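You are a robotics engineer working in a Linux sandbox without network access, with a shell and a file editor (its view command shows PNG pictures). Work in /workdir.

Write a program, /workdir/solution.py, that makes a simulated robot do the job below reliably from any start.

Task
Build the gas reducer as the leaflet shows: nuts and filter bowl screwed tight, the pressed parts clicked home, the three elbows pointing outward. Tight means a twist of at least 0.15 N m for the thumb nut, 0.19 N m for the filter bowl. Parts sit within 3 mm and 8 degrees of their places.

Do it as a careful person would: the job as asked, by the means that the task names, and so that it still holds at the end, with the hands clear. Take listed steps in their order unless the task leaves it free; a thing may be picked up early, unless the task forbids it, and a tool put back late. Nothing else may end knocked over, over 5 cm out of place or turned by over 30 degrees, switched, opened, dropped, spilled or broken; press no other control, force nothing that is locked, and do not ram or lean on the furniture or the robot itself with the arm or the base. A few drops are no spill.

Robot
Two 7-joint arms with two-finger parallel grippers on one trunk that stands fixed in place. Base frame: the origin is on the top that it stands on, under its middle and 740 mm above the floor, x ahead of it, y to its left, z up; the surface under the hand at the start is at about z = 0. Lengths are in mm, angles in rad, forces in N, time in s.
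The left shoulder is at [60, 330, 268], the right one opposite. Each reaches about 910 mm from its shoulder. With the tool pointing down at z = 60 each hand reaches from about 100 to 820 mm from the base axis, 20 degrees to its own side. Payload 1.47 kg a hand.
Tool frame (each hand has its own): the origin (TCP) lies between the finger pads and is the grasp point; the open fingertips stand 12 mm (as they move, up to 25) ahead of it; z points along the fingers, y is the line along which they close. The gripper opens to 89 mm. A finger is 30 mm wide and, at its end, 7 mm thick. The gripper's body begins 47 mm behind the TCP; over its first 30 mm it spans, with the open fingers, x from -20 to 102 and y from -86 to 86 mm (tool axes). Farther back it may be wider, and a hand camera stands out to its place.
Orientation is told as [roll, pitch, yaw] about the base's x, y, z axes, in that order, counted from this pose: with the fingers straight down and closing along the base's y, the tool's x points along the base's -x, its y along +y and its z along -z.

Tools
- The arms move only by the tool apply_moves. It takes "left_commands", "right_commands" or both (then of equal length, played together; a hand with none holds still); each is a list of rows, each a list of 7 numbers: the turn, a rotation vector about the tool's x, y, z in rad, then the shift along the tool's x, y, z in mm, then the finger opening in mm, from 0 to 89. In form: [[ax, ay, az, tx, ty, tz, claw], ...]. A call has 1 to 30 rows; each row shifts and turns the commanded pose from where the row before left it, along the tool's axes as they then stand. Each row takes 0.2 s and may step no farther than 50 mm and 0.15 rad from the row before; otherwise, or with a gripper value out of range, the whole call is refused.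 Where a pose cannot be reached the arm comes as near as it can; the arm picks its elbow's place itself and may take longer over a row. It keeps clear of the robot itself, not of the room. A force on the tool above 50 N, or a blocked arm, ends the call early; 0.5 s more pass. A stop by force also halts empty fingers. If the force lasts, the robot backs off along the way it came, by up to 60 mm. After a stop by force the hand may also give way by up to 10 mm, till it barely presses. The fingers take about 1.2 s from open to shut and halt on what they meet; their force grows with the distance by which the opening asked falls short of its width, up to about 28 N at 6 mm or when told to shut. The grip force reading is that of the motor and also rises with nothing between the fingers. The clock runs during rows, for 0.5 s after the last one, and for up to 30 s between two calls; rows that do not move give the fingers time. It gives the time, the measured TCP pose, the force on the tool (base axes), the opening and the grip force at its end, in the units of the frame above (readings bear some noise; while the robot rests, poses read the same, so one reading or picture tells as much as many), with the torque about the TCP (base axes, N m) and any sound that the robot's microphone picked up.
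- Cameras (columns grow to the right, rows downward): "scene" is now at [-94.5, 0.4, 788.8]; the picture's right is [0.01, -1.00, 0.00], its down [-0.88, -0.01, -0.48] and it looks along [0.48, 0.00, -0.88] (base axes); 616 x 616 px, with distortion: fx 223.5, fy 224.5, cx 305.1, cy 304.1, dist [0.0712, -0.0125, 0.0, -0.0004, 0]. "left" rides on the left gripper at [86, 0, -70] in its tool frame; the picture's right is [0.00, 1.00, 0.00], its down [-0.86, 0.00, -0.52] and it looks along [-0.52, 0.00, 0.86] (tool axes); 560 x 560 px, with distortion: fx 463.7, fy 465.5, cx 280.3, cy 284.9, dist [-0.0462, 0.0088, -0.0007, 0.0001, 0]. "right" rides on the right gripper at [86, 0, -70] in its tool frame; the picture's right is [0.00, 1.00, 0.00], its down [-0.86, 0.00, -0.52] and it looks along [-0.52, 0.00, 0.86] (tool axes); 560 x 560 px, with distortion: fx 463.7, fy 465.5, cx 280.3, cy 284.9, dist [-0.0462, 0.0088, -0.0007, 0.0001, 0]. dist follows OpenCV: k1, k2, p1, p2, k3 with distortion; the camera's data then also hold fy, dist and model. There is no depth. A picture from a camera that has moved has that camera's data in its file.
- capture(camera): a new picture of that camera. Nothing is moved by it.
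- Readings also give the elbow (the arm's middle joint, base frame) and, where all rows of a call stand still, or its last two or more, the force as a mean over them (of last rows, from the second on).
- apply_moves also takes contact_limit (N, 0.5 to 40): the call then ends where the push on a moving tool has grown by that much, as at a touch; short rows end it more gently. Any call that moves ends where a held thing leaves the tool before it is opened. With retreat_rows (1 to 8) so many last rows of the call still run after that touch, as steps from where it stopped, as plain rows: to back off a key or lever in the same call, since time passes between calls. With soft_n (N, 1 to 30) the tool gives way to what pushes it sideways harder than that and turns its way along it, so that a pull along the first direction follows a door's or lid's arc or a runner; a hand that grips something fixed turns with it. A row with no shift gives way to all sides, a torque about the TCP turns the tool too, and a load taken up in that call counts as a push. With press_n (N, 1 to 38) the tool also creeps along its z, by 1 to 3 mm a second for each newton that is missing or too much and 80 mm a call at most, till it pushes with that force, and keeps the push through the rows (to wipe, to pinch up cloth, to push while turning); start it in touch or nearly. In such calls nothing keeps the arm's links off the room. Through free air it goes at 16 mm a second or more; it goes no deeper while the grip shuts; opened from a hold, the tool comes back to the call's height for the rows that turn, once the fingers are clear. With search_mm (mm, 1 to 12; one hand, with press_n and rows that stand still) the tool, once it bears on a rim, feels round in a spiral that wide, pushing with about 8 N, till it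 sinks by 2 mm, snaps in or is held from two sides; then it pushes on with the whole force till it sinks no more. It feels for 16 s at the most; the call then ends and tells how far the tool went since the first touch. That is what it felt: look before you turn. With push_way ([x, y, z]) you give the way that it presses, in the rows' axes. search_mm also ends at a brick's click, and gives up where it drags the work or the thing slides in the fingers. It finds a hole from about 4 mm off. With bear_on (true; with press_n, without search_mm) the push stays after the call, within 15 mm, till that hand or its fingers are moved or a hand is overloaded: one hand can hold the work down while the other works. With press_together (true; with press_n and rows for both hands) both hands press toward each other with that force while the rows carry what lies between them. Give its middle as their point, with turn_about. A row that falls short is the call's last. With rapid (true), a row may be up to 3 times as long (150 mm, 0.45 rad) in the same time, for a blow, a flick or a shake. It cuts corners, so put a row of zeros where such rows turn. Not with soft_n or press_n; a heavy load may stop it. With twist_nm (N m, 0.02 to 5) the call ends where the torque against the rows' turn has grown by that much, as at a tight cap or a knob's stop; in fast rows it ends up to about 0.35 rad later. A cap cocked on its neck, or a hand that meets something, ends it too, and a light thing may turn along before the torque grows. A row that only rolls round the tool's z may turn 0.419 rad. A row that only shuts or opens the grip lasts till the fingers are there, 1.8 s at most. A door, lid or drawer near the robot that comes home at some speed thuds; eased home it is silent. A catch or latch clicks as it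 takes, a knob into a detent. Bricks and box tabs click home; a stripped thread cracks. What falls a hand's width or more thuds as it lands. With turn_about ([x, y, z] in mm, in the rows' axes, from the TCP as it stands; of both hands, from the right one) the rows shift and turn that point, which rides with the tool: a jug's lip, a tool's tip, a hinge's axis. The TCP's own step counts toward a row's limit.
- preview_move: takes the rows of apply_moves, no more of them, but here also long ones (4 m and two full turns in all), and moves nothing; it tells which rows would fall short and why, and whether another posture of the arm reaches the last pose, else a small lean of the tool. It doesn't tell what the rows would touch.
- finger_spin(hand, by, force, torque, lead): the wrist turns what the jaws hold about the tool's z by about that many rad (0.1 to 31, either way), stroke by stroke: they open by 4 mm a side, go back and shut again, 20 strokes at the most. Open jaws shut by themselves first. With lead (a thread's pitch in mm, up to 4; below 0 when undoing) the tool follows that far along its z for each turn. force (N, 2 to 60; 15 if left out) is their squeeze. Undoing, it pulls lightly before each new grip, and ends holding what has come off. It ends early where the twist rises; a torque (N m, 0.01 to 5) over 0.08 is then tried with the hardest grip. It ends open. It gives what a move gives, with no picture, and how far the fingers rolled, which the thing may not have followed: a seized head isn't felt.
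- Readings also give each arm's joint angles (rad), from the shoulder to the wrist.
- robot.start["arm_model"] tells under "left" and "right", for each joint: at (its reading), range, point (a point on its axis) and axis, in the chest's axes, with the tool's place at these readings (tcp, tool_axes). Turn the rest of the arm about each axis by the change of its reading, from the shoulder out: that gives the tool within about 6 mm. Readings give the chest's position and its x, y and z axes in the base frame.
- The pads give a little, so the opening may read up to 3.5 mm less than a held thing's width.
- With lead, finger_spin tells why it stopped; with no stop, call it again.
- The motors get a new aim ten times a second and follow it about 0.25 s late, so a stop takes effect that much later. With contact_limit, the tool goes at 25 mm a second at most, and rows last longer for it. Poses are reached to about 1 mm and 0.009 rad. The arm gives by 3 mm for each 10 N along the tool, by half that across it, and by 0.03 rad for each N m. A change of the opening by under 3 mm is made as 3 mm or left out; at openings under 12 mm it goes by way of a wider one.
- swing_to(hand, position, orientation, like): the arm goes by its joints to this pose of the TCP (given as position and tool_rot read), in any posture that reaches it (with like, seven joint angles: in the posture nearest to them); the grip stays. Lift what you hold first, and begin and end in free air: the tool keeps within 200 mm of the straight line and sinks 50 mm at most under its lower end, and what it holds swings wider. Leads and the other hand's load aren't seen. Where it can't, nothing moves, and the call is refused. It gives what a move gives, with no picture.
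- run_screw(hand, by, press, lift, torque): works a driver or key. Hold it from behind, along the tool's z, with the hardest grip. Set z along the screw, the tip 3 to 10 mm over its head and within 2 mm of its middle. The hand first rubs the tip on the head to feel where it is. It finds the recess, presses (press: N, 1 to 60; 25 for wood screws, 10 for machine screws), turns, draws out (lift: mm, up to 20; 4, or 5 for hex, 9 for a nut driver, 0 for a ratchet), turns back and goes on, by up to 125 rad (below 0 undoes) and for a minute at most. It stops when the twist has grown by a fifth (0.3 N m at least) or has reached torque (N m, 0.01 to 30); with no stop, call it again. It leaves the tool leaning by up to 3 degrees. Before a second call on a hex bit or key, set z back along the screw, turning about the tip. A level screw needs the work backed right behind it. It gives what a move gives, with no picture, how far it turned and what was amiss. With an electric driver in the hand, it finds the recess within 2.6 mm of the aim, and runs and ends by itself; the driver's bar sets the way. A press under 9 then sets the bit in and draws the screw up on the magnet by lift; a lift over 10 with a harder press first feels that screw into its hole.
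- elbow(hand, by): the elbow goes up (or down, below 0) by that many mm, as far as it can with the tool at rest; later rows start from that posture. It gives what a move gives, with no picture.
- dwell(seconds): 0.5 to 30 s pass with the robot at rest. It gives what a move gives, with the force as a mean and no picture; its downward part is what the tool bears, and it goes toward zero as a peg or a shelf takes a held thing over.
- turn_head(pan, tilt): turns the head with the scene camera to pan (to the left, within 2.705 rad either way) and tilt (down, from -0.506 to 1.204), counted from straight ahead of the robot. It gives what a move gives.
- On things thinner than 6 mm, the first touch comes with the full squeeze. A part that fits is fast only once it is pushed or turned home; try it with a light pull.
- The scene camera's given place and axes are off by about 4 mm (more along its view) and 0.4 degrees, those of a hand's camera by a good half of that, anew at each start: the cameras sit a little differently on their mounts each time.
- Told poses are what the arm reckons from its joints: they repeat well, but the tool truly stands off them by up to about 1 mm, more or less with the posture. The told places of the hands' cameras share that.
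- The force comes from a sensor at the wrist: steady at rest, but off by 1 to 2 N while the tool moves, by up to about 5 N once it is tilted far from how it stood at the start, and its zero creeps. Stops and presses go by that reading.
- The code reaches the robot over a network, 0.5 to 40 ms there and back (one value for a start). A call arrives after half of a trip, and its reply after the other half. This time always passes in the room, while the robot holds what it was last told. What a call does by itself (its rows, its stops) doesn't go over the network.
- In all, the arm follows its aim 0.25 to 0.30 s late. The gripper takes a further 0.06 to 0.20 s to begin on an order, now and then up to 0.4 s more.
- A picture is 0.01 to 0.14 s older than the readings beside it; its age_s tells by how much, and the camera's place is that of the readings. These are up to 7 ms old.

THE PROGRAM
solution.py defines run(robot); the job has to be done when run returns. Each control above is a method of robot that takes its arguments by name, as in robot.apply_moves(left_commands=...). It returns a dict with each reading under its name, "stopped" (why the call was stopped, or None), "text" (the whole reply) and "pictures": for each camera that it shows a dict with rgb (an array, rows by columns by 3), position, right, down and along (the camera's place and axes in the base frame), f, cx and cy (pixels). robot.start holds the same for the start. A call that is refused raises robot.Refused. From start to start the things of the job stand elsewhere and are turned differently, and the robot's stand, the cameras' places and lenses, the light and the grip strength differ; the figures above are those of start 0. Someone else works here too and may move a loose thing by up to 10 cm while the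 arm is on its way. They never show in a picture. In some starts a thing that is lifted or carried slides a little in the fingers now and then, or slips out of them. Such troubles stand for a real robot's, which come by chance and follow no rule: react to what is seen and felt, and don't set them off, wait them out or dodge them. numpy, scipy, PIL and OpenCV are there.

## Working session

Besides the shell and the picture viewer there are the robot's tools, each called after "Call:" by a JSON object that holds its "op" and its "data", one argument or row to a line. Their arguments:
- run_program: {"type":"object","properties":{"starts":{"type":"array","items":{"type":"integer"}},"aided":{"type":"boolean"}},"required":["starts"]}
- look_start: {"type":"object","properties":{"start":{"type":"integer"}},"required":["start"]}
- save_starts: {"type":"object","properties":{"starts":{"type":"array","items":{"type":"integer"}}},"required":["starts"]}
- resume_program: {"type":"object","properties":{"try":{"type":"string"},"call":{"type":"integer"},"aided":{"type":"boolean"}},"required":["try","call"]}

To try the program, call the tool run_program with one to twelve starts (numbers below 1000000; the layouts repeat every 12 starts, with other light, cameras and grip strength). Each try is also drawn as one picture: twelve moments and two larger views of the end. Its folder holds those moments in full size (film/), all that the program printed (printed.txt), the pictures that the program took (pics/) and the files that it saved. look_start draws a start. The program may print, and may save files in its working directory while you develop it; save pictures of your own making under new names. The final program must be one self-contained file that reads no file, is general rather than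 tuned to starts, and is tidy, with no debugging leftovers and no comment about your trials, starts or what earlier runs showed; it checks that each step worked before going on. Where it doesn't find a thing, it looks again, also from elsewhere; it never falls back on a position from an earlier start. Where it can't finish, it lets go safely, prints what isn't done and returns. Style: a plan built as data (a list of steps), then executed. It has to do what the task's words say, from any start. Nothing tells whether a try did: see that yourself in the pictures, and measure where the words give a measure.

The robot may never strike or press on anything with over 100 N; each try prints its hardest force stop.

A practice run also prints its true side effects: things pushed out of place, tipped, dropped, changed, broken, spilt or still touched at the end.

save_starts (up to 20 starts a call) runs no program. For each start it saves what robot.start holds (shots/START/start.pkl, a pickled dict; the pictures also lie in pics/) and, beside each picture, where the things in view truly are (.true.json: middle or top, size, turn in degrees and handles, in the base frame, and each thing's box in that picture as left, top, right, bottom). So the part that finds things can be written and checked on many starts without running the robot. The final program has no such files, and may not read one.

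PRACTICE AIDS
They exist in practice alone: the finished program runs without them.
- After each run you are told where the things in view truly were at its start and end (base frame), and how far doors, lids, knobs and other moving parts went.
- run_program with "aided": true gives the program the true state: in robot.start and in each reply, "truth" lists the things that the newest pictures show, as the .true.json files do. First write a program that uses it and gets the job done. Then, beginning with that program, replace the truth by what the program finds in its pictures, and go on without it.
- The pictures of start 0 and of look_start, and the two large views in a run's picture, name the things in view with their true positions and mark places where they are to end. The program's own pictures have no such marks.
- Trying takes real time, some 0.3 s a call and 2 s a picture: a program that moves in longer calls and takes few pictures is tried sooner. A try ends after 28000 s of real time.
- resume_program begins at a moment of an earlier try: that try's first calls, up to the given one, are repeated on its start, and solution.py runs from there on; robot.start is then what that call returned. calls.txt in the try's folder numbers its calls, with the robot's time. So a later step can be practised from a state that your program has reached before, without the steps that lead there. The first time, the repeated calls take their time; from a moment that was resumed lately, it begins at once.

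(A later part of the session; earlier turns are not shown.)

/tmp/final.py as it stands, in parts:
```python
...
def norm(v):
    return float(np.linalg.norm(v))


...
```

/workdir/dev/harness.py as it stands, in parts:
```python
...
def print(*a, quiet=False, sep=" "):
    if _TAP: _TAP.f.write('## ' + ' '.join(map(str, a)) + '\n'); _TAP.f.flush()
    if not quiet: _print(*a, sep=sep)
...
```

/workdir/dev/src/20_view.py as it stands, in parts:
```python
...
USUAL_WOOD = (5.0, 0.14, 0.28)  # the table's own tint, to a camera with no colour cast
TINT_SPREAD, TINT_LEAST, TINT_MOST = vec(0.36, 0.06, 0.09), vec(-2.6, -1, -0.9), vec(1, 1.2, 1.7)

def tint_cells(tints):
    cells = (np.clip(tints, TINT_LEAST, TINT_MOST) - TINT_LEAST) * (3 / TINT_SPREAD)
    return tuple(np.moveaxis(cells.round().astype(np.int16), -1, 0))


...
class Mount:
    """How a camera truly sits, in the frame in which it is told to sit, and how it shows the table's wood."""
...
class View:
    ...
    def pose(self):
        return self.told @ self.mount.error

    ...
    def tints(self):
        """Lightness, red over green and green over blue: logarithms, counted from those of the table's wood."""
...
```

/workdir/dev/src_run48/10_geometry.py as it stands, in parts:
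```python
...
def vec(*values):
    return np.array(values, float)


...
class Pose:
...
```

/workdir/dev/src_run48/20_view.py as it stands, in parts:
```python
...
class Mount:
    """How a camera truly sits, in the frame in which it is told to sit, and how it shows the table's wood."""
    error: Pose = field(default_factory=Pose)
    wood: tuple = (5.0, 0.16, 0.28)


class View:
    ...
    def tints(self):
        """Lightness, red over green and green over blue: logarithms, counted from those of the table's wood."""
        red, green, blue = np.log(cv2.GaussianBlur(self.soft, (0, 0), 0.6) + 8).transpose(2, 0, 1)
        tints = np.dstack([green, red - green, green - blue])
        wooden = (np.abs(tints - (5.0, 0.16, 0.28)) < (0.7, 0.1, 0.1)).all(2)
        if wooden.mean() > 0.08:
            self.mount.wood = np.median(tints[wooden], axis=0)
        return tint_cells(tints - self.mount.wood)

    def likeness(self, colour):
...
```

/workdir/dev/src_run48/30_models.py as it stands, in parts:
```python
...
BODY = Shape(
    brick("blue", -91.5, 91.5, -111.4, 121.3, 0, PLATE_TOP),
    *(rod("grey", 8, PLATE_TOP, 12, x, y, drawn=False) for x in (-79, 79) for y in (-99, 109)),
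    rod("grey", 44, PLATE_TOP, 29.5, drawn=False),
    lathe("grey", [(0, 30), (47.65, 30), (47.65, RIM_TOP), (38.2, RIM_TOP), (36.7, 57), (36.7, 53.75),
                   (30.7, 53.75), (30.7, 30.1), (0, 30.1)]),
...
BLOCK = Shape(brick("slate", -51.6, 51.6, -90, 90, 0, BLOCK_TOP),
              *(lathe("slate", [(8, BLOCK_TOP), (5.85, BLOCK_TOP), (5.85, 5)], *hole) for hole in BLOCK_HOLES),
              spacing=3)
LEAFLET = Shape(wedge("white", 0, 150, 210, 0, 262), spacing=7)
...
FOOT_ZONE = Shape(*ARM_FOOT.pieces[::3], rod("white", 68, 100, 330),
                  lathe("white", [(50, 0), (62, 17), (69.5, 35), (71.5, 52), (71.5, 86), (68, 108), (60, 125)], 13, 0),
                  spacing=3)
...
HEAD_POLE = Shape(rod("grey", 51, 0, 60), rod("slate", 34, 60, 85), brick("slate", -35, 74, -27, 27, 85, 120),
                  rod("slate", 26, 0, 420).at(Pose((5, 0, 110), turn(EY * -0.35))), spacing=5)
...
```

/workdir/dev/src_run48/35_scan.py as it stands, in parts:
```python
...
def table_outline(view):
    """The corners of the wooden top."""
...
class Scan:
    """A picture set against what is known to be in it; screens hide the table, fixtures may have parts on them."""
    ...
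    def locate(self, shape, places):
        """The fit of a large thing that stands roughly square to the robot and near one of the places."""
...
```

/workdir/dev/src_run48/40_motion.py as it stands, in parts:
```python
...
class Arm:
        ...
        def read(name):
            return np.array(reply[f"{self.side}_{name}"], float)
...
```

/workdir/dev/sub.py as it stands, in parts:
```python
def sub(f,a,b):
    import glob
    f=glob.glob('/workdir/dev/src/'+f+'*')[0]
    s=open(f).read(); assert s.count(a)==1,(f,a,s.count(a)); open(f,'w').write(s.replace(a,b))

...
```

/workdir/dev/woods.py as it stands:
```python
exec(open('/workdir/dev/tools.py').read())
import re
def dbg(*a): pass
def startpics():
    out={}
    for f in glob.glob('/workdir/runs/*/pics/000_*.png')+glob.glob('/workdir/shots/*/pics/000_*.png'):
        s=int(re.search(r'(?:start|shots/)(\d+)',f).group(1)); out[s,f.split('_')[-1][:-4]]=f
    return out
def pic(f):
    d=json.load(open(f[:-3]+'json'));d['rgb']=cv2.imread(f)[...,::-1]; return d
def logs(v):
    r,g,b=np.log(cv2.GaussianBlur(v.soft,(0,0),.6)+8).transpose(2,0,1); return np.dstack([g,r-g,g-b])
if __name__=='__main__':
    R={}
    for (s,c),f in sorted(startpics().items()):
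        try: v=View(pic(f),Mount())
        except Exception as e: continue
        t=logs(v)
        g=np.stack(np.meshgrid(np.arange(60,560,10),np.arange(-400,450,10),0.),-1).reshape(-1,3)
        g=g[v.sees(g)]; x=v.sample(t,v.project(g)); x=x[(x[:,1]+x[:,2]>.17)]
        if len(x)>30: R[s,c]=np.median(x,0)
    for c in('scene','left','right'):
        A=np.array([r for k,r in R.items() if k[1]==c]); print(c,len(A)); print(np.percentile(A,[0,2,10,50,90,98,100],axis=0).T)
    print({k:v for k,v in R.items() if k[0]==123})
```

```bash
cd /workdir && cat > /tmp/t2.py <<'EOF'
__name__='x'; exec(open('/workdir/dev/woods.py').read())
F={}
for D in sorted(glob.glob('/workdir/runs/*')):
    fs=sorted(f for f in glob.glob(D+'/pics/*_scene.png') if '000_' not in f)
    if fs: F[D.split('start')[-1]]=fs[0]
def test(tag,d):
    v=View(d,Mount()); o=table_outline(v)
    if o is None: print(tag,'NO TABLE'); return
    fx={};s=''
    for name,shape, rows in (('body',BODY, (220, 420)), ('leaf',LEAFLET, (480, 660)), ('block',BLOCK, (220, 420))):
        scan=Scan(v,o,[(HEAD_POLE,Pose())]+list(fx.items())+[(FOOT_ZONE,Pose((60,y,0))) for y in(330,-330)])
        found = scan.locate(shape, [vec(x, y, shape.half[2]) for x in rows for y in range(-500, 501, 200)])
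        s+=f' {name} {found.pose.p[:2].round()} {found.score:.2f}'
        fx[shape]=found.pose
    print(tag,np.array(v.mount.wood),o.min(0).round(),o.max(0).round(),s,flush=True)
rng=np.random.default_rng(1)
print(len(F))
for s,f in list(F.items())[-14:]:
    d=pic(f); test(s,d)
    v=View(d,Mount()); v.tints; w=v.mount.wood
    tgt=vec(rng.choice([4.5,5.1]),rng.choice([.02,.26]),rng.choice([.16,.40])); dl=(tgt-w)*1.06
    d['rgb']=np.clip(d['rgb']*np.exp([dl[0]+dl[1],dl[0],dl[0]-dl[2]]),0,255); test('   '+str(tgt),d)
EOF
timeout 560 python3 /tmp/t2.py
```

```text
50
118 [5.2  0.12 0.27] [ -50. -635.] [775. 565.]  body [365. -40.] 0.77 leaf [568. -85.] 0.74 block [ 299. -300.] 0.75
   [4.5  0.26 0.4 ] [4.5  0.25 0.38] [ -50. -635.] [775. 565.]  body [365. -40.] 0.76 leaf [568. -85.] 0.74 block [ 299. -300.] 0.75
119 [5.   0.1  0.29] [ -67. -507.] [762. 695.]  body [352.  97.] 0.77 leaf [550.  43.] 0.85 block [ 270. -152.] 0.98
   [5.1  0.02 0.16] [5.1  0.02 0.16] [ -67. -506.] [762. 695.]  body [352.  97.] 0.77 leaf [550.  43.] 0.85 block [ 270. -152.] 0.98
120 [5.14 0.12 0.27] [ -60. -605.] [770. 605.]  body [357.   1.] 0.74 leaf [554. -70.] 0.78 block [ 275. -252.] 0.92
   [5.1  0.26 0.16] [5.1  0.26 0.16] [ -60. -605.] [770. 605.]  body [357.   1.] 0.74 leaf [554. -70.] 0.80 block [ 275. -252.] 0.92
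121 [4.9  0.15 0.22] [ -65. -400.] [755. 800.]  body [347. 199.] 0.69 leaf [536. 196.] 0.79 block [267. -51.] 0.98
   [4.5  0.26 0.16] [4.5  0.25 0.16] [ -65. -400.] [755. 800.]  body [347. 199.] 0.68 leaf [536. 196.] 0.78 block [267. -51.] 0.98
122 [5.01 0.14 0.26] [ -65. -600.] [755. 600.]  body [348.   1.] 0.70 leaf [520. -30.] 0.78 block [ 267. -250.] 0.95
   [4.5  0.26 0.16] [4.5  0.25 0.16] [ -65. -600.] [755. 600.]  body [348.   1.] 0.69 leaf [520. -30.] 0.78 block [ 267. -250.] 0.95
123 [4.96 0.05 0.2 ] [ -70. -495.] [740. 685.]  body [341.  97.] 0.78 leaf [517.  65.] 0.96 block [ 261. -151.] 0.98
   [4.5  0.26 0.4 ] [4.59 0.11 0.14] [ -300. -1200.] [1095.  415.]  body [ 392. -312.] 0.21 leaf [391. 473.] 0.33 block [236.  42.] 0.32
124 [4.92 0.12 0.27] [ -70. -390.] [740. 790.]  body [341. 201.] 0.75 leaf [494. 222.] 0.94 block [262. -47.] 0.96
   [4.5  0.02 0.4 ] [4.5  0.02 0.38] [ -70. -390.] [740. 785.]  body [341. 201.] 0.74 leaf [494. 222.] 0.93 block [262. -47.] 0.97
125 [4.89 0.15 0.29] [ -71. -504.] [756. 704.]  body [347. 101.] 0.73 leaf [496.  55.] 0.82 block [ 267. -149.] 0.97
   [5.1  0.26 0.4 ] [5.   0.14 0.28] [  797. -1248.] [1100. -824.]  body [ 438. -552.] 0.08 leaf [ 623. -405.] 0.13 block [ 569. -359.] 0.24
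126 [4.98 0.15 0.29] [ -70. -600.] [745. 595.]  body [343.  -1.] 0.75 leaf [537. -54.] 0.98 block [ 264. -250.] 0.94
   [5.1  0.02 0.16] [5.1  0.02 0.16] [ -70. -600.] [745. 595.]  body [343.  -1.] 0.75 leaf [537. -54.] 0.98 block [ 264. -250.] 0.94
127 [5.08 0.12 0.27] [ -75. -500.] [750. 705.]  body [343. 103.] 0.72 leaf [528.  94.] 0.75 block [ 263. -149.] 0.95
   [5.1  0.02 0.16] [5.1  0.02 0.16] [ -75. -500.] [750. 705.]  body [343. 103.] 0.72 leaf [529.  94.] 0.75 block [ 263. -149.] 0.95
128 [4.92 0.17 0.27] [ -70. -400.] [765. 810.]  body [348. 203.] 0.70 leaf [532. 153.] 0.77 block [266. -50.] 0.98
   [4.5  0.02 0.4 ] [4.5  0.02 0.38] [ -70. -400.] [765. 810.]  body [348. 203.] 0.69 leaf [533. 153.] 0.77 block [266. -50.] 0.98
129 [5.01 0.15 0.27] [ -70. -495.] [750. 705.]  body [344. 106.] 0.75 leaf [523.  80.] 0.82 block [ 255. -151.] 0.98
   [4.5  0.02 0.16] [4.5  0.02 0.16] [ -70. -495.] [755. 710.]  body [344. 106.] 0.75 leaf [523.  80.] 0.82 block [ 255. -151.] 0.98
130 [5.05 0.13 0.32] [ -70. -645.] [755. 560.]  body [346. -44.] 0.75 leaf [547. -90.] 0.77 block [ 280. -305.] 0.77
   [5.1  0.02 0.4 ] [5.1  0.02 0.4 ] [ -70. -645.] [755. 560.]  body [346. -44.] 0.75 leaf [547. -91.] 0.77 block [ 280. -305.] 0.77
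131 [5.04 0.14 0.23] [ -65. -502.] [761. 699.]  body [352.  99.] 0.76 leaf [549.  47.] 0.92 block [ 271. -150.] 0.98
   [4.5  0.02 0.4 ] [4.5  0.02 0.38] [ -66. -502.] [761. 699.]  body [352.  99.] 0.75 leaf [549.  47.] 0.92 block [ 271. -150.] 0.98
```

```bash
cd /workdir && cp dev/src_run48/20_view.py dev/src/20_view.py && cat > /tmp/ed.py <<'EOF'
exec(open('/workdir/dev/sub.py').read())
sub('20', '''        wooden = (np.abs(tints - (5.0, 0.16, 0.28)) < (0.7, 0.1, 0.1)).all(2)
        if wooden.mean() > 0.08:
            self.mount.wood = np.median(tints[wooden], axis=0)
        return tint_cells(tints - self.mount.wood)
''', '''        return tint_cells(tints - self.mount.balance(tints[::2, ::2]))
''')
sub('20', '''    wood: tuple = (5.0, 0.16, 0.28)
''', '''    wood: tuple = (5.0, 0.14, 0.28)
    cast: tuple = None  # the wood's red and yellow in the first picture that showed enough of it

    def balance(self, tints):
        """The wood's tint. At first it is the warmest of the large areas that any colour cast could make of it."""
        def tint_near(cast, leeway):
            alike = (np.abs(tints - (5.0, *cast)) < (0.7, leeway, leeway)).all(2)
            return tuple(np.median(tints[alike], axis=0)) if alike.mean() > 0.07 else ()

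        if not self.cast:
            self.cast = next(filter(None, (tint_near(cast, 0.05) for cast in WOOD_CASTS)), ())[1:]
        if self.cast:
            self.wood = tint_near(self.cast, 0.08) or self.wood
        return self.wood
''')
sub('20', '''TINT_SPREAD, TINT_LEAST, TINT_MOST =''', '''WOOD_CASTS = sorted(itertools.product(np.linspace(0.02, 0.26, 7), np.linspace(0.16, 0.4, 7)), key=sum, reverse=True)
TINT_SPREAD, TINT_LEAST, TINT_MOST =''')
sub('20', "    cast: tuple = None ", "    cast: tuple = () ")
EOF
python3 /tmp/ed.py
cat > /tmp/t1.py <<'EOF'
__name__='x'; exec(open('/workdir/dev/woods.py').read())
def old(t):
    w=(np.abs(t-(5.0,.16,.28))<(.7,.1,.1)).all(2)
    return np.median(t[w],0) if w.mean()>.08 else None
for D in sorted(glob.glob('/workdir/runs/048_*')):
    for c in('left','right'):
        N=[];O=[];m=Mount()
        F=sorted(glob.glob(D+f'/pics/*_{c}.png'),key=lambda f:int(os.path.basename(f).split('_')[0]))[1:]
        casts=[]
        for f in F[:3]:
            k=Mount(); View(pic(f),k).tints; casts.append(k.cast or (9,9))
        for f in F[1:]:
            m.wood=(9.,9,9); v=View(pic(f),m); v.tints
            o=old(logs(v))
            if m.wood[0]<8: N.append(m.wood)
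            if o is not None: O.append(o)
        if N and O:
            N=np.array(N);O=np.array(O);n=np.median(N,0);o=np.median(O,0)
            print(D[-3:],c[0],len(N),len(O),n,np.abs(np.array(casts)-n[1:]).max(0),'new',(N-n).min(0),(N-n).max(0),'old',(O-n).min(0),(O-n).max(0))
EOF
python3 /tmp/t1.py > /tmp/o1.txt & timeout 560 python3 /tmp/t2.py | grep -v "^1[12][012456789]"; wait; cat /tmp/o1.txt
```

```text
50
   [4.5  0.26 0.4 ] [4.51 0.25 0.38] [ -50. -635.] [775. 565.]  body [365. -40.] 0.76 leaf [568. -85.] 0.74 block [ 299. -300.] 0.75
   [5.1  0.02 0.16] [5.1  0.02 0.16] [ -67. -506.] [762. 695.]  body [352.  97.] 0.77 leaf [550.  43.] 0.85 block [ 270. -152.] 0.98
   [5.1  0.26 0.16] [5.1  0.26 0.16] [ -60. -605.] [770. 605.]  body [357.   1.] 0.74 leaf [554. -70.] 0.80 block [ 275. -252.] 0.92
   [4.5  0.26 0.16] [4.51 0.25 0.16] [ -70. -404.] [756. 804.]  body [347. 199.] 0.68 leaf [536. 196.] 0.78 block [267. -51.] 0.98
   [4.5  0.26 0.16] [4.52 0.25 0.15] [ -65. -600.] [755. 600.]  body [348.   1.] 0.69 leaf [520. -30.] 0.78 block [ 267. -250.] 0.95
123 [4.96 0.05 0.2 ] [ -70. -495.] [740. 685.]  body [341.  97.] 0.78 leaf [517.  65.] 0.96 block [ 261. -151.] 0.98
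   [4.5  0.26 0.4 ] [4.52 0.25 0.38] [ -70. -495.] [740. 685.]  body [341.  97.] 0.77 leaf [517.  65.] 0.96 block [ 261. -151.] 0.98
   [4.5  0.02 0.4 ] [4.51 0.02 0.38] [ -70. -390.] [740. 785.]  body [341. 201.] 0.74 leaf [494. 222.] 0.93 block [262. -47.] 0.97
   [5.1  0.26 0.4 ] [5.09 0.26 0.4 ] [ -71. -504.] [756. 704.]  body [348. 101.] 0.74 leaf [496.  55.] 0.82 block [ 267. -149.] 0.97
   [5.1  0.02 0.16] [5.09 0.02 0.16] [ -70. -600.] [745. 595.]  body [343.  -1.] 0.75 leaf [537. -54.] 0.98 block [ 264. -250.] 0.94
   [5.1  0.02 0.16] [5.1  0.02 0.16] [ -75. -500.] [750. 705.]  body [343. 103.] 0.72 leaf [529.  94.] 0.75 block [ 263. -149.] 0.95
   [4.5  0.02 0.4 ] [4.52 0.02 0.38] [ -70. -400.] [765. 810.]  body [348. 203.] 0.69 leaf [533. 153.] 0.77 block [266. -50.] 0.98
   [4.5  0.02 0.16] [4.51 0.02 0.16] [ -70. -495.] [755. 710.]  body [344. 106.] 0.75 leaf [523.  80.] 0.82 block [ 255. -151.] 0.98
130 [5.04 0.13 0.32] [ -70. -645.] [755. 560.]  body [346. -44.] 0.75 leaf [547. -90.] 0.77 block [ 280. -305.] 0.77
   [5.1  0.02 0.4 ] [5.1  0.02 0.4 ] [ -70. -645.] [755. 560.]  body [346. -44.] 0.75 leaf [547. -91.] 0.77 block [ 280. -305.] 0.77
131 [5.04 0.14 0.23] [ -65. -502.] [761. 699.]  body [352.  99.] 0.76 leaf [549.  47.] 0.92 block [ 271. -150.] 0.98
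   [4.5  0.02 0.4 ] [4.52 0.02 0.38] [ -66. -502.] [761. 699.]  body [352.  99.] 0.74 leaf [549.  47.] 0.92 block [ 271. -150.] 0.98
120 l 45 45 [5.08 0.13 0.27] [0.02 0.05] new [-0.27 -0.   -0.01] [0.1  0.01 0.02] old [-0.27 -0.01 -0.02] [0.13 0.01 0.02]
120 r 112 112 [5.02 0.14 0.27] [0.01 0.03] new [-0.49 -0.01 -0.03] [0.22 0.01 0.02] old [-0.49 -0.01 -0.03] [0.21 0.01 0.02]
121 l 144 141 [5.1  0.1  0.19] [0.01 0.03] new [-0.61 -0.01 -0.02] [0.24 0.01 0.03] old [-0.67 -0.   -0.  ] [0.25 0.01 0.03]
121 r 56 56 [4.99 0.12 0.2 ] [0.02 0.04] new [-0.26 -0.01 -0.02] [0.24 0.01 0.02] old [-0.26 -0.   -0.01] [0.21 0.01 0.03]
122 l 78 78 [5.1  0.16 0.26] [0.02 0.03] new [-0.27 -0.01 -0.02] [0.14 0.02 0.02] old [-0.27 -0.01 -0.03] [0.14 0.01 0.02]
122 r 63 63 [4.89 0.17 0.27] [0.02 0.03] new [-0.25 -0.01 -0.02] [0.23 0.02 0.02] old [-0.25 -0.01 -0.03] [0.23 0.02 0.02]
124 l 129 129 [5.07 0.11 0.25] [0.01 0.03] new [-0.41 -0.01 -0.03] [0.18 0.02 0.04] old [-0.41 -0.01 -0.04] [0.18 0.02 0.04]
124 r 41 41 [5.03 0.11 0.25] [0.02 0.04] new [-0.2  -0.01 -0.02] [0.18 0.01 0.03] old [-0.2  -0.01 -0.02] [0.18 0.01 0.03]
125 l 93 93 [5.   0.14 0.27] [0.01 0.02] new [-0.41 -0.01 -0.03] [0.21 0.01 0.02] old [-0.41 -0.01 -0.03] [0.21 0.01 0.02]
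125 r 54 54 [4.96 0.17 0.28] [0.02 0.04] new [-0.54 -0.01 -0.02] [0.2  0.01 0.03] old [-0.54 -0.01 -0.02] [0.2  0.01 0.03]
126 l 49 49 [5.03 0.14 0.29] [0.01 0.03] new [-0.27 -0.01 -0.02] [0.14 0.02 0.02] old [-0.27 -0.02 -0.04] [0.14 0.02 0.02]
126 r 97 97 [4.86 0.14 0.25] [0.02 0.03] new [-0.46 -0.01 -0.03] [0.29 0.02 0.02] old [-0.46 -0.01 -0.04] [0.29 0.02 0.02]
127 l 123 123 [5.03 0.12 0.29] [0.01 0.03] new [-0.34 -0.01 -0.03] [0.19 0.01 0.02] old [-0.34 -0.01 -0.04] [0.19 0.01 0.02]
127 r 130 130 [4.94 0.14 0.29] [0.02 0.03] new [-0.37 -0.01 -0.02] [0.27 0.01 0.03] old [-0.36 -0.02 -0.05] [0.28 0.01 0.03]
128 l 112 112 [5.06 0.13 0.25] [0.01 0.04] new [-0.55 -0.01 -0.02] [0.23 0.02 0.04] old [-0.54 -0.01 -0.03] [0.22 0.02 0.03]
128 r 34 34 [5.   0.12 0.23] [0.02 0.04] new [-0.28 -0.01 -0.02] [0.13 0.01 0.02] old [-0.28 -0.01 -0.02] [0.13 0.01 0.02]
129 l 98 98 [5.04 0.11 0.24] [0.01 0.02] new [-0.3  -0.01 -0.04] [0.17 0.02 0.05] old [-0.3  -0.01 -0.03] [0.16 0.02 0.05]
129 r 103 103 [5.03 0.15 0.26] [0.02 0.03] new [-0.41 -0.01 -0.02] [0.2  0.03 0.03] old [-0.41 -0.01 -0.02] [0.2  0.03 0.03]
130 l 96 96 [5.14 0.15 0.29] [0.01 0.03] new [-0.41 -0.01 -0.02] [0.14 0.01 0.03] old [-0.41 -0.01 -0.04] [0.15 0.01 0.03]
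130 r 96 96 [4.88 0.12 0.3 ] [0.02 0.04] new [-0.27 -0.01 -0.02] [0.23 0.01 0.01] old [-0.27 -0.01 -0.02] [0.23 0.01 0.01]
131 l 137 137 [5.14 0.15 0.24] [0.01 0.04] new [-0.44 -0.01 -0.03] [0.16 0.03 0.04] old [-0.44 -0.01 -0.02] [0.16 0.03 0.04]
131 r 80 80 [4.93 0.14 0.23] [0.02 0.03] new [-0.35 -0.01 -0.03] [0.21 0.01 0.03] old [-0.35 -0.01 -0.03] [0.21 0.01 0.03]
```

```bash
cd /workdir && sed -i 's/tint_near(self.cast, 0.08)/tint_near(self.cast, 0.09)/' dev/src/20_view.py && cat > /tmp/t3.py <<'EOF'
__name__='x'; exec(open('/workdir/dev/woods.py').read())
W=[];bad=0
for (s,c),f in sorted(startpics().items()):
    if c!='scene': continue
    try: v=View(pic(f),Mount())
    except Exception: continue
    o=table_outline(v); W.append(v.mount.wood)
    dims=np.sort(np.linalg.norm(np.diff(o[:3],axis=0),axis=1)) if o is not None else np.zeros(2)
    if np.abs(dims-(825,1200)).max()>60: print(s,np.array(v.mount.wood),dims)
print(len(W)); print(np.percentile(W,[0,2,50,98,100],axis=0).T)
EOF
python3 /tmp/t3.py; python3 dev/final.py /workdir/solution.py; sed -n '/^class Mount/,/^class View/p' solution.py
```

```text
85
[[4.63 4.66 4.84 5.   5.05]
 [0.06 0.07 0.14 0.2  0.24]
 [0.2  0.22 0.27 0.35 0.37]]
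unused __call__
unused __matmul__
2497 lines
class Mount:
    """How a camera truly sits, in the frame in which it is told to sit, and how it shows the table's wood."""
    error: Pose = field(default_factory=Pose)
    wood: tuple = (5.0, 0.14, 0.28)
    cast: tuple = ()  # the wood's red and yellow in the first picture that showed enough of it

    def balance(self, tints):
        """The wood's tint. At first it is the warmest of the large areas that any colour cast could make of it."""
        def tint_near(cast, leeway):
            alike = (np.abs(tints - (5.0, *cast)) < (0.7, leeway, leeway)).all(2)
            return tuple(np.median(tints[alike], axis=0)) if alike.mean() > 0.07 else ()

        if not self.cast:
            self.cast = next(filter(None, (tint_near(cast, 0.05) for cast in WOOD_CASTS)), ())[1:]
        if self.cast:
            self.wood = tint_near(self.cast, 0.09) or self.wood
        return self.wood


class View:
```

Call:
{"op": "run_program", "data": {
  "starts": [123,132,133,134,136,137,138,139,140,141,142,143]
}}

```text
start 123: the program ran to its end; ended at 1998 s after 739 calls; force stops 0; side effects: none; picture: runs/050_start123/film.png
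truly, at the start (base frame, mm): valve pin middle [387.0, 286.0, 7.0], turned -27.0 degrees; valve lever middle [175.0, 300.0, 4.0], turned 175.0 degrees; main spring middle [466.0, 154.0, 15.0], turned 151.0 degrees; spring seat middle [337.0, 313.0, 7.0], turned -76.0 degrees; reducer cover middle [358.0, 522.0, 27.0], turned -62.0 degrees; filter element middle [368.0, 387.0, 13.0], turned 39.0 degrees; ring magnet middle [435.0, 313.0, 5.0], turned -144.0 degrees; thumb nut middle [363.0, -229.0, 7.0], turned -166.0 degrees; thumb nut middle [368.0, -79.0, 7.0], turned 166.0 degrees; thumb nut middle [347.0, -312.0, 7.0], turned 166.0 degrees; thumb nut middle [372.0, -130.0, 7.0], turned -100.0 degrees; adjuster cap middle [477.0, 51.0, 7.0], turned 84.0 degrees; filter bowl middle [472.0, 421.0, 19.0], turned 179.0 degrees; water elbow middle [147.0, -139.0, 9.0], turned -121.0 degrees; water elbow middle [439.0, -77.0, 9.0], turned -119.0 degrees; gas elbow middle [160.0, 91.0, 8.0], turned 50.0 degrees
truly, at the end (base frame, mm): reducer cover middle [345.0, 99.0, 86.0], turned -90.0 degrees; thumb nut middle [306.0, 139.0, 73.0], turned 176.0 degrees; thumb nut middle [384.0, 139.0, 73.0], turned 107.0 degrees; thumb nut middle [384.0, 61.0, 73.0], turned -177.0 degrees; thumb nut middle [306.0, 61.0, 73.0], turned -112.0 degrees; adjuster cap middle [345.0, 99.0, 111.0], turned 84.0 degrees; filter bowl middle [345.0, 188.0, 57.0], turned 72.0 degrees; water elbow middle [323.0, 10.0, 49.0], turned -89.0 degrees; water elbow middle [367.0, 10.0, 49.0], turned -91.0 degrees; gas elbow middle [263.0, 100.0, 49.0], turned -90.0 degrees; temperature sensor middle [417.0, 83.0, 50.0], turned -151.0 degrees; inlet bung middle [417.0, 119.0, 44.0], turned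 58.0 degrees
The gas reducer is built.

start 132: the program ran to its end; ended at 2228 s after 870 calls; force stops 0; side effects: none; picture: runs/050_start132/film.png
truly, at the start (base frame, mm): valve lever middle [279.0, 156.0, 4.0], turned 0.0 degrees; diaphragm middle [293.0, 343.0, 11.0], turned -23.0 degrees; main spring middle [122.0, 28.0, 15.0], turned 141.0 degrees; spring seat middle [405.0, 202.0, 7.0], turned 21.0 degrees; reducer cover middle [482.0, 302.0, 27.0], turned 124.0 degrees; filter element middle [466.0, -62.0, 13.0], turned -42.0 degrees; ring magnet middle [277.0, 230.0, 5.0], turned -80.0 degrees; thumb nut middle [482.0, -165.0, 7.0], turned -111.0 degrees; thumb nut middle [194.0, -399.0, 7.0], turned 75.0 degrees; thumb nut middle [147.0, -79.0, 7.0], turned -150.0 degrees; thumb nut middle [363.0, -329.0, 7.0], turned 129.0 degrees; adjuster cap middle [427.0, -161.0, 7.0], turned -120.0 degrees; filter bowl middle [202.0, 18.0, 19.0], turned 166.0 degrees; water elbow middle [475.0, -340.0, 9.0], turned 113.0 degrees; water elbow middle [378.0, -392.0, 9.0], turned 137.0 degrees; gas elbow middle [402.0, -248.0, 8.0], turned 23.0 degrees
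truly, at the end (base frame, mm): reducer cover middle [346.0, 0.0, 86.0], turned 90.0 degrees; thumb nut middle [384.0, 39.0, 73.0], turned -114.0 degrees; thumb nut middle [384.0, -39.0, 73.0], turned 82.0 degrees; thumb nut middle [306.0, -39.0, 73.0], turned -163.0 degrees; thumb nut middle [306.0, 39.0, 73.0], turned 112.0 degrees; adjuster cap middle [346.0, 0.0, 111.0], turned -150.0 degrees; filter bowl middle [345.0, 88.0, 57.0], turned 90.0 degrees; water elbow middle [367.0, -90.0, 49.0], turned -89.0 degrees; water elbow middle [323.0, -90.0, 49.0], turned -88.0 degrees; gas elbow middle [263.0, 0.0, 49.0], turned -89.0 degrees; temperature sensor middle [417.0, -17.0, 50.0], turned -126.0 degrees; inlet bung middle [416.0, 19.0, 45.0], turned -64.0 degrees
inlet bung: the inlet bung stands askew
diaphragm: the diaphragm is no longer where it was
The gas reducer is built.

start 133: the program ran to its end; ended at 2042 s after 778 calls; force stops 0; side effects: none; picture: runs/050_start133/film.png
truly, at the start (base frame, mm): valve pin middle [366.0, 371.0, 7.0], turned -64.0 degrees; diaphragm middle [392.0, 482.0, 11.0], turned 158.0 degrees; main spring middle [348.0, 571.0, 15.0], turned 10.0 degrees; spring seat middle [472.0, 268.0, 7.0], turned -164.0 degrees; reducer cover middle [257.0, 421.0, 27.0], turned -173.0 degrees; filter element middle [467.0, 200.0, 13.0], turned -158.0 degrees; ring magnet middle [469.0, 312.0, 5.0], turned -173.0 degrees; thumb nut middle [463.0, 42.0, 7.0], turned -22.0 degrees; thumb nut middle [478.0, -144.0, 7.0], turned -14.0 degrees; thumb nut middle [368.0, -21.0, 7.0], turned -154.0 degrees; adjuster cap middle [347.0, -214.0, 7.0], turned -1.0 degrees; filter bowl middle [446.0, 382.0,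 19.0], turned 83.0 degrees; water elbow middle [153.0, 38.0, 9.0], turned 75.0 degrees; water elbow middle [359.0, -173.0, 9.0], turned -71.0 degrees; gas elbow middle [174.0, -197.0, 8.0], turned -6.0 degrees; temperature sensor middle [362.0, 43.0, 8.0], turned -31.0 degrees
truly, at the end (base frame, mm): reducer cover middle [346.0, 199.0, 86.0], turned -90.0 degrees; thumb nut middle [306.0, 239.0, 73.0], turned 122.0 degrees; thumb nut middle [384.0, 239.0, 73.0], turned -29.0 degrees; thumb nut middle [384.0, 161.0, 73.0], turned -20.0 degrees; thumb nut middle [306.0, 161.0, 73.0], turned -180.0 degrees; adjuster cap middle [346.0, 199.0, 111.0], turned 14.0 degrees; filter bowl middle [345.0, 288.0, 57.0], turned 21.0 degrees; water elbow middle [367.0, 110.0, 49.0], turned -89.0 degrees; water elbow middle [323.0, 110.0, 49.0], turned -89.0 degrees; gas elbow middle [263.0, 200.0, 49.0], turned -90.0 degrees; temperature sensor middle [417.0, 183.0, 50.0], turned -152.0 degrees; inlet bung middle [417.0, 219.0, 44.0], turned -73.0 degrees
The gas reducer is built.

start 134: the program ran to its end; ended at 2044 s after 781 calls; force stops 0; side effects: none; picture: runs/050_start134/film.png
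truly, at the start (base frame, mm): valve pin middle [371.0, 149.0, 7.0], turned -117.0 degrees; valve lever middle [233.0, 196.0, 4.0], turned 89.0 degrees; diaphragm middle [113.0, 215.0, 11.0], turned 148.0 degrees; main spring middle [262.0, 451.0, 15.0], turned -22.0 degrees; spring seat middle [402.0, 219.0, 7.0], turned 108.0 degrees; reducer cover middle [286.0, 334.0, 27.0], turned -92.0 degrees; filter element middle [210.0, 132.0, 13.0], turned -57.0 degrees; ring magnet middle [197.0, 32.0, 5.0], turned 129.0 degrees; thumb nut middle [127.0, 45.0, 7.0], turned 8.0 degrees; thumb nut middle [188.0, -105.0, 7.0], turned -28.0 degrees; thumb nut middle [469.0, -87.0, 7.0], turned 152.0 degrees; thumb nut middle [106.0, -61.0, 7.0], turned 163.0 degrees; adjuster cap middle [460.0, 181.0, 7.0], turned 158.0 degrees; filter bowl middle [520.0, 277.0, 19.0], turned 161.0 degrees; water elbow middle [486.0, -331.0, 9.0], turned -69.0 degrees; water elbow middle [437.0, -148.0, 9.0], turned -151.0 degrees
truly, at the end (base frame, mm): reducer cover middle [345.0, 0.0, 86.0], turned -90.0 degrees; thumb nut middle [306.0, 39.0, 73.0], turned -25.0 degrees; thumb nut middle [306.0, -39.0, 73.0], turned -51.0 degrees; thumb nut middle [384.0, 39.0, 73.0], turned 143.0 degrees; thumb nut middle [384.0, -39.0, 73.0], turned 146.0 degrees; adjuster cap middle [345.0, 0.0, 111.0], turned 158.0 degrees; filter bowl middle [345.0, 88.0, 57.0], turned 11.0 degrees; water elbow middle [323.0, -90.0, 49.0], turned -89.0 degrees; water elbow middle [367.0, -90.0, 49.0], turned -89.0 degrees; gas elbow middle [263.0, 0.0, 49.0], turned -91.0 degrees; temperature sensor middle [417.0, -17.0, 50.0], turned -142.0 degrees; inlet bung middle [417.0, 19.0, 45.0], turned -76.0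 degrees
valve lever: the valve lever slipped out of the fingers
The gas reducer is built.

start 136: the program ran to its end; ended at 2194 s after 874 calls; force stops 0; side effects: none; picture: runs/050_start136/film.png
truly, at the start (base frame, mm): valve pin middle [431.0, 526.0, 7.0], turned 172.0 degrees; valve lever middle [262.0, 381.0, 4.0], turned 83.0 degrees; diaphragm middle [254.0, 494.0, 11.0], turned 110.0 degrees; main spring middle [195.0, 83.0, 15.0], turned 133.0 degrees; reducer cover middle [341.0, 652.0, 27.0], turned 143.0 degrees; ring magnet middle [437.0, 438.0, 5.0], turned -14.0 degrees; thumb nut middle [373.0, -151.0, 7.0], turned 161.0 degrees; thumb nut middle [191.0, -210.0, 7.0], turned 102.0 degrees; thumb nut middle [370.0, 32.0, 7.0], turned -48.0 degrees; thumb nut middle [457.0, 120.0, 7.0], turned 31.0 degrees; adjuster cap middle [442.0, -44.0, 7.0], turned -32.0 degrees; filter bowl middle [370.0, 413.0, 19.0], turned -35.0 degrees; water elbow middle [180.0, -27.0, 9.0], turned 83.0 degrees; water elbow middle [229.0, 168.0, 9.0], turned -84.0 degrees; gas elbow middle [165.0, 216.0, 8.0], turned 9.0 degrees; temperature sensor middle [530.0, -134.0, 8.0], turned -130.0 degrees
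truly, at the end (base frame, mm): reducer cover middle [346.0, 199.0, 86.0], turned 90.0 degrees; thumb nut middle [306.0, 239.0, 73.0], turned 142.0 degrees; thumb nut middle [384.0, 161.0, 73.0], turned 89.0 degrees; thumb nut middle [306.0, 161.0, 73.0], turned -58.0 degrees; thumb nut middle [384.0, 239.0, 73.0], turned 103.0 degrees; adjuster cap middle [346.0, 199.0, 111.0], turned -17.0 degrees; filter bowl middle [345.0, 288.0, 57.0], turned -19.0 degrees; water elbow middle [323.0, 110.0, 49.0], turned -88.0 degrees; water elbow middle [367.0, 110.0, 49.0], turned -88.0 degrees; gas elbow middle [263.0, 200.0, 49.0], turned -92.0 degrees; temperature sensor middle [417.0, 183.0, 50.0], turned -145.0 degrees; inlet bung middle [417.0, 219.0, 44.0], turned 31.0 degrees
inlet bung: the inlet bung slipped out of the fingers
valve pin: the valve pin is no longer where it was
gas elbow: the gas elbow sits askew in the fingers
The gas reducer is built.

start 137: the program ran to its end; ended at 2215 s after 821 calls; force stops 0; side effects: none; picture: runs/050_start137/film.png
truly, at the start (base frame, mm): valve lever middle [145.0, 152.0, 4.0], turned 97.0 degrees; diaphragm middle [225.0, 335.0, 11.0], turned -92.0 degrees; main spring middle [227.0, 487.0, 15.0], turned -41.0 degrees; reducer cover middle [356.0, 420.0, 27.0], turned 167.0 degrees; filter element middle [413.0, 290.0, 13.0], turned -147.0 degrees; ring magnet middle [294.0, 280.0, 5.0], turned -150.0 degrees; thumb nut middle [513.0, -201.0, 7.0], turned 16.0 degrees; thumb nut middle [185.0, 72.0, 7.0], turned -101.0 degrees; thumb nut middle [435.0, -71.0, 7.0], turned -61.0 degrees; thumb nut middle [357.0, -295.0, 7.0], turned 59.0 degrees; adjuster cap middle [145.0,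 -164.0, 7.0], turned -155.0 degrees; filter bowl middle [475.0, 425.0, 19.0], turned -13.0 degrees; water elbow middle [136.0, -42.0, 9.0], turned -56.0 degrees; water elbow middle [439.0, -185.0, 9.0], turned 108.0 degrees; gas elbow middle [367.0, -199.0, 8.0], turned 159.0 degrees; temperature sensor middle [130.0, -92.0, 8.0], turned -129.0 degrees
truly, at the end (base frame, mm): reducer cover middle [344.0, 101.0, 86.0], turned 180.0 degrees; thumb nut middle [306.0, 139.0, 73.0], turned -2.0 degrees; thumb nut middle [384.0, 139.0, 73.0], turned -123.0 degrees; thumb nut middle [306.0, 61.0, 73.0], turned -81.0 degrees; thumb nut middle [384.0, 61.0, 73.0], turned 46.0 degrees; adjuster cap middle [344.0, 101.0, 111.0], turned 162.0 degrees; filter bowl middle [345.0, 188.0, 57.0], turned 109.0 degrees; water elbow middle [323.0, 10.0, 49.0], turned -89.0 degrees; water elbow middle [367.0, 10.0, 49.0], turned -90.0 degrees; gas elbow middle [263.0, 100.0, 49.0], turned -91.0 degrees; temperature sensor middle [417.0, 83.0, 50.0], turned -146.0 degrees; inlet bung middle [417.0, 119.0, 44.0], turned -88.0 degrees
filter bowl: the filter bowl slipped out of the fingers
The gas reducer is built.

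start 138: the program ran to its end; ended at 2109 s after 811 calls; force stops 0; side effects: none; picture: runs/050_start138/film.png
truly, at the start (base frame, mm): valve lever middle [97.0, 220.0, 4.0], turned -69.0 degrees; diaphragm middle [142.0, 127.0, 11.0], turned 129.0 degrees; main spring middle [386.0, -187.0, 15.0], turned 12.0 degrees; spring seat middle [33.0, 189.0, 7.0], turned -140.0 degrees; reducer cover middle [328.0, 413.0, 27.0], turned -25.0 degrees; filter element middle [357.0, 218.0, 13.0], turned 23.0 degrees; ring magnet middle [522.0, 264.0, 5.0], turned -71.0 degrees; thumb nut middle [428.0, -229.0, 7.0], turned -84.0 degrees; thumb nut middle [521.0, -306.0, 7.0], turned 123.0 degrees; thumb nut middle [418.0, -286.0, 7.0], turned -175.0 degrees; thumb nut middle [134.0, -1.0, 7.0], turned -20.0 degrees; adjuster cap middle [519.0, -362.0, 7.0], turned -65.0 degrees; filter bowl middle [475.0, 117.0, 19.0], turned 113.0 degrees; water elbow middle [385.0, -364.0, 9.0], turned 23.0 degrees; water elbow middle [351.0, -292.0, 9.0], turned -139.0 degrees; gas elbow middle [189.0, -399.0, 8.0], turned 4.0 degrees
truly, at the end (base frame, mm): reducer cover middle [345.0, 0.0, 86.0], turned -90.0 degrees; thumb nut middle [306.0, -39.0, 73.0], turned -97.0 degrees; thumb nut middle [384.0, -39.0, 73.0], turned 113.0 degrees; thumb nut middle [306.0, 39.0, 73.0], turned 171.0 degrees; thumb nut middle [384.0, 39.0, 73.0], turned -28.0 degrees; adjuster cap middle [345.0, 0.0, 111.0], turned -65.0 degrees; filter bowl middle [345.0, 88.0, 57.0], turned 68.0 degrees; water elbow middle [323.0, -90.0, 49.0], turned -89.0 degrees; water elbow middle [367.0, -90.0, 49.0], turned -88.0 degrees; gas elbow middle [263.0, 0.0, 49.0],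 turned -90.0 degrees; temperature sensor middle [417.0, -17.0, 50.0], turned -161.0 degrees; inlet bung middle [417.0, 19.0, 44.0], turned -40.0 degrees
filter bowl: the filter bowl is no longer where it was
The gas reducer is built.

start 139: the program ran to its end; ended at 2115 s after 817 calls; force stops 0; side effects: none; picture: runs/050_start139/film.png
truly, at the start (base frame, mm): valve pin middle [376.0, 339.0, 7.0], turned 37.0 degrees; valve lever middle [355.0, 282.0, 4.0], turned 11.0 degrees; diaphragm middle [293.0, 415.0, 11.0], turned 30.0 degrees; main spring middle [424.0, 549.0, 15.0], turned 50.0 degrees; spring seat middle [427.0, 310.0, 7.0], turned 3.0 degrees; reducer cover middle [545.0, 422.0, 27.0], turned -178.0 degrees; filter element middle [200.0, 89.0, 13.0], turned 81.0 degrees; ring magnet middle [152.0, 301.0, 5.0], turned -90.0 degrees; thumb nut middle [401.0, -268.0, 7.0], turned -23.0 degrees; thumb nut middle [481.0, 32.0, 7.0], turned 161.0 degrees; thumb nut middle [387.0, -109.0, 7.0], turned -127.0 degrees; thumb nut middle [372.0, -372.0, 7.0], turned -156.0 degrees; adjuster cap middle [260.0, -280.0, 7.0], turned -161.0 degrees; filter bowl middle [218.0, 234.0, 19.0], turned 52.0 degrees; water elbow middle [426.0, -165.0, 9.0], turned 50.0 degrees; water elbow middle [521.0, -208.0, 9.0], turned 51.0 degrees
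truly, at the end (base frame, mm): reducer cover middle [345.0, 100.0, 86.0], turned 180.0 degrees; thumb nut middle [306.0, 139.0, 73.0], turned -23.0 degrees; thumb nut middle [384.0, 139.0, 73.0], turned 152.0 degrees; thumb nut middle [306.0, 61.0, 73.0], turned -131.0 degrees; thumb nut middle [384.0, 61.0, 73.0], turned -171.0 degrees; adjuster cap middle [345.0, 100.0, 111.0], turned -160.0 degrees; filter bowl middle [345.0, 188.0, 57.0], turned 21.0 degrees; water elbow middle [368.0, 10.0, 49.0], turned -86.0 degrees; water elbow middle [323.0, 10.0, 49.0], turned -89.0 degrees; gas elbow middle [263.0, 101.0, 49.0], turned -93.0 degrees; temperature sensor middle [417.0, 83.0, 50.0], turned -145.0 degrees; inlet bung middle [417.0, 119.0, 45.0], turned 32.0 degrees
water elbow: the water elbow sits askew in the fingers
The gas reducer is built.

start 140: the program ran to its end; ended at 2051 s after 780 calls; force stops 0; side effects: none; picture: runs/050_start140/film.png
truly, at the start (base frame, mm): valve pin middle [480.0, 212.0, 7.0], turned 0.0 degrees; valve lever middle [177.0, 362.0, 4.0], turned -131.0 degrees; diaphragm middle [217.0, 479.0, 11.0], turned -118.0 degrees; main spring middle [217.0, 628.0, 15.0], turned -164.0 degrees; spring seat middle [358.0, 420.0, 7.0], turned 88.0 degrees; reducer cover middle [418.0, 520.0, 27.0], turned -80.0 degrees; filter element middle [463.0, 291.0, 13.0], turned -76.0 degrees; ring magnet middle [399.0, 367.0, 5.0], turned -12.0 degrees; thumb nut middle [63.0, 164.0, 7.0], turned -51.0 degrees; thumb nut middle [361.0, -123.0, 7.0], turned -69.0 degrees; thumb nut middle [375.0, -78.0, 7.0], turned -91.0 degrees; thumb nut middle [360.0, 11.0, 7.0], turned 91.0 degrees; adjuster cap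 middle [408.0, -155.0, 7.0], turned 20.0 degrees; filter bowl middle [556.0, 485.0, 19.0], turned -88.0 degrees; water elbow middle [141.0, -77.0, 9.0], turned 87.0 degrees; water elbow middle [182.0, 198.0, 9.0], turned 174.0 degrees
truly, at the end (base frame, mm): reducer cover middle [345.0, 200.0, 86.0], turned -90.0 degrees; thumb nut middle [306.0, 161.0, 73.0], turned -62.0 degrees; thumb nut middle [384.0, 161.0, 73.0], turned -82.0 degrees; thumb nut middle [306.0, 239.0, 73.0], turned -103.0 degrees; thumb nut middle [384.0, 239.0, 73.0], turned 66.0 degrees; adjuster cap middle [345.0, 200.0, 111.0], turned 6.0 degrees; filter bowl middle [345.0, 288.0, 57.0], turned -22.0 degrees; water elbow middle [323.0, 110.0, 49.0], turned -90.0 degrees; water elbow middle [367.0, 110.0, 49.0], turned -89.0 degrees; gas elbow middle [263.0, 200.0, 49.0], turned -90.0 degrees; temperature sensor middle [417.0, 183.0, 50.0], turned -152.0 degrees; inlet bung middle [417.0, 218.0, 45.0], turned -74.0 degrees
The gas reducer is built.

start 141: the program ran to its end; ended at 2241 s after 844 calls; force stops 0; side effects: none; picture: runs/050_start141/film.png
truly, at the start (base frame, mm): valve pin middle [344.0, 345.0, 7.0], turned 179.0 degrees; valve lever middle [387.0, 261.0, 4.0], turned -89.0 degrees; main spring middle [147.0, 108.0, 15.0], turned 16.0 degrees; spring seat middle [191.0, 257.0, 7.0], turned 176.0 degrees; reducer cover middle [450.0, 483.0, 27.0], turned 87.0 degrees; filter element middle [269.0, 301.0, 13.0], turned -74.0 degrees; ring magnet middle [211.0, 157.0, 5.0], turned 125.0 degrees; thumb nut middle [475.0, 98.0, 7.0], turned 177.0 degrees; thumb nut middle [511.0, -314.0, 7.0], turned -95.0 degrees; thumb nut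 middle [360.0, -109.0, 7.0], turned -96.0 degrees; thumb nut middle [28.0, -134.0, 7.0], turned 58.0 degrees; adjuster cap middle [149.0, 6.0, 7.0], turned 122.0 degrees; filter bowl middle [471.0, -2.0, 19.0], turned 146.0 degrees; water elbow middle [453.0, -87.0, 9.0], turned 10.0 degrees; water elbow middle [327.0, -24.0, 12.0], turned 80.0 degrees; gas elbow middle [193.0, -317.0, 8.0], turned 25.0 degrees
truly, at the end (base frame, mm): reducer cover middle [345.0, 100.0, 86.0], turned 90.0 degrees; thumb nut middle [384.0, 139.0, 73.0], turned 170.0 degrees; thumb nut middle [306.0, 139.0, 73.0], turned -113.0 degrees; thumb nut middle [306.0, 61.0, 73.0], turned -106.0 degrees; thumb nut middle [384.0, 61.0, 73.0], turned 39.0 degrees; adjuster cap middle [345.0, 100.0, 111.0], turned 121.0 degrees; filter bowl middle [345.0, 188.0, 57.0], turned 2.0 degrees; water elbow middle [323.0, 10.0, 49.0], turned -90.0 degrees; water elbow middle [367.0, 10.0, 49.0], turned -89.0 degrees; gas elbow middle [263.0, 100.0, 49.0], turned -90.0 degrees; temperature sensor middle [417.0, 83.0, 50.0], turned -156.0 degrees; inlet bung middle [417.0, 119.0, 44.0], turned -74.0 degrees
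The gas reducer is built.

start 142: the program ran to its end; ended at 2262 s after 893 calls; force stops 0; side effects: none; picture: runs/050_start142/film.png
truly, at the start (base frame, mm): valve pin middle [294.0, 261.0, 7.0], turned -162.0 degrees; valve lever middle [236.0, 369.0, 4.0], turned -12.0 degrees; diaphragm middle [137.0, -4.0, 11.0], turned 91.0 degrees; main spring middle [467.0, -47.0, 15.0], turned 76.0 degrees; spring seat middle [397.0, 267.0, 7.0], turned 27.0 degrees; reducer cover middle [149.0, 137.0, 27.0], turned -139.0 degrees; filter element middle [369.0, 130.0, 13.0], turned 31.0 degrees; ring magnet middle [349.0, 244.0, 5.0], turned -78.0 degrees; thumb nut middle [197.0, -120.0, 7.0], turned 34.0 degrees; thumb nut middle [442.0, -248.0, 7.0], turned 167.0 degrees; thumb nut middle [420.0, -313.0, 7.0], turned -122.0 degrees; thumb nut middle [146.0, -194.0, 7.0], turned -107.0 degrees; adjuster cap middle [234.0, -465.0, 7.0], turned 46.0 degrees; filter bowl middle [533.0, 179.0, 19.0], turned 126.0 degrees; water elbow middle [206.0, -400.0, 9.0], turned -173.0 degrees; water elbow middle [356.0, -537.0, 9.0], turned -90.0 degrees
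truly, at the end (base frame, mm): reducer cover middle [345.0, -50.0, 86.0], turned 180.0 degrees; thumb nut middle [384.0, -11.0, 73.0], turned 24.0 degrees; thumb nut middle [306.0, -11.0, 73.0], turned 158.0 degrees; thumb nut middle [384.0, -89.0, 73.0], turned -177.0 degrees; thumb nut middle [306.0, -89.0, 73.0], turned -116.0 degrees; adjuster cap middle [345.0, -50.0, 111.0], turned 76.0 degrees; filter bowl middle [345.0, 38.0, 57.0], turned 13.0 degrees; water elbow middle [367.0, -140.0, 49.0], turned -90.0 degrees; water elbow middle [323.0, -140.0, 49.0], turned -89.0 degrees; gas elbow middle [263.0, -50.0, 49.0], turned -89.0 degrees; temperature sensor middle [417.0, -67.0, 50.0], turned -73.0 degrees; inlet bung middle [417.0, -31.0, 44.0], turned 46.0 degrees
inlet bung: the inlet bung is no longer where it was
water elbow: the water elbow sits askew in the fingers
The gas reducer is built.

start 143: the program ran to its end; ended at 2338 s after 927 calls; force stops 0; side effects: none; picture: runs/050_start143/film.png
truly, at the start (base frame, mm): valve pin middle [499.0, 345.0, 7.0], turned 5.0 degrees; valve lever middle [263.0, 364.0, 4.0], turned -142.0 degrees; diaphragm middle [133.0, 195.0, 11.0], turned -33.0 degrees; main spring middle [395.0, 504.0, 15.0], turned -141.0 degrees; spring seat middle [489.0, 172.0, 7.0], turned -6.0 degrees; reducer cover middle [374.0, 364.0, 27.0], turned -93.0 degrees; filter element middle [239.0, 25.0, 13.0], turned 7.0 degrees; thumb nut middle [417.0, -344.0, 7.0], turned 42.0 degrees; thumb nut middle [453.0, 117.0, 7.0], turned 104.0 degrees; thumb nut middle [106.0, -123.0, 7.0], turned 74.0 degrees; thumb nut middle [169.0, -84.0, 7.0], turned -8.0 degrees; adjuster cap middle [155.0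, 55.0, 7.0], turned -20.0 degrees; filter bowl middle [333.0, 271.0, 19.0], turned 14.0 degrees; water elbow middle [200.0, -364.0, 9.0], turned -130.0 degrees; water elbow middle [401.0, -154.0, 9.0], turned 120.0 degrees; gas elbow middle [81.0, -53.0, 8.0], turned 64.0 degrees
truly, at the end (base frame, mm): reducer cover middle [346.0, 100.0, 86.0], turned -90.0 degrees; thumb nut middle [384.0, 61.0, 73.0], turned 18.0 degrees; thumb nut middle [384.0, 139.0, 73.0], turned 97.0 degrees; thumb nut middle [306.0, 139.0, 73.0], turned 50.0 degrees; thumb nut middle [306.0, 61.0, 73.0], turned -24.0 degrees; adjuster cap middle [346.0, 100.0, 111.0], turned 42.0 degrees; filter bowl middle [345.0, 188.0, 57.0], turned 32.0 degrees; water elbow middle [323.0, 10.0, 49.0], turned -88.0 degrees; water elbow middle [367.0, 10.0, 49.0], turned -89.0 degrees; gas elbow middle [263.0, 100.0, 49.0], turned -89.0 degrees; temperature sensor middle [417.0, 83.0, 50.0], turned -158.0 degrees; inlet bung middle [417.0, 119.0, 45.0], turned -70.0 degrees
valve pin: the valve pin is no longer where it was
adjuster cap: the adjuster cap slipped out of the fingers
The gas reducer is built.
```

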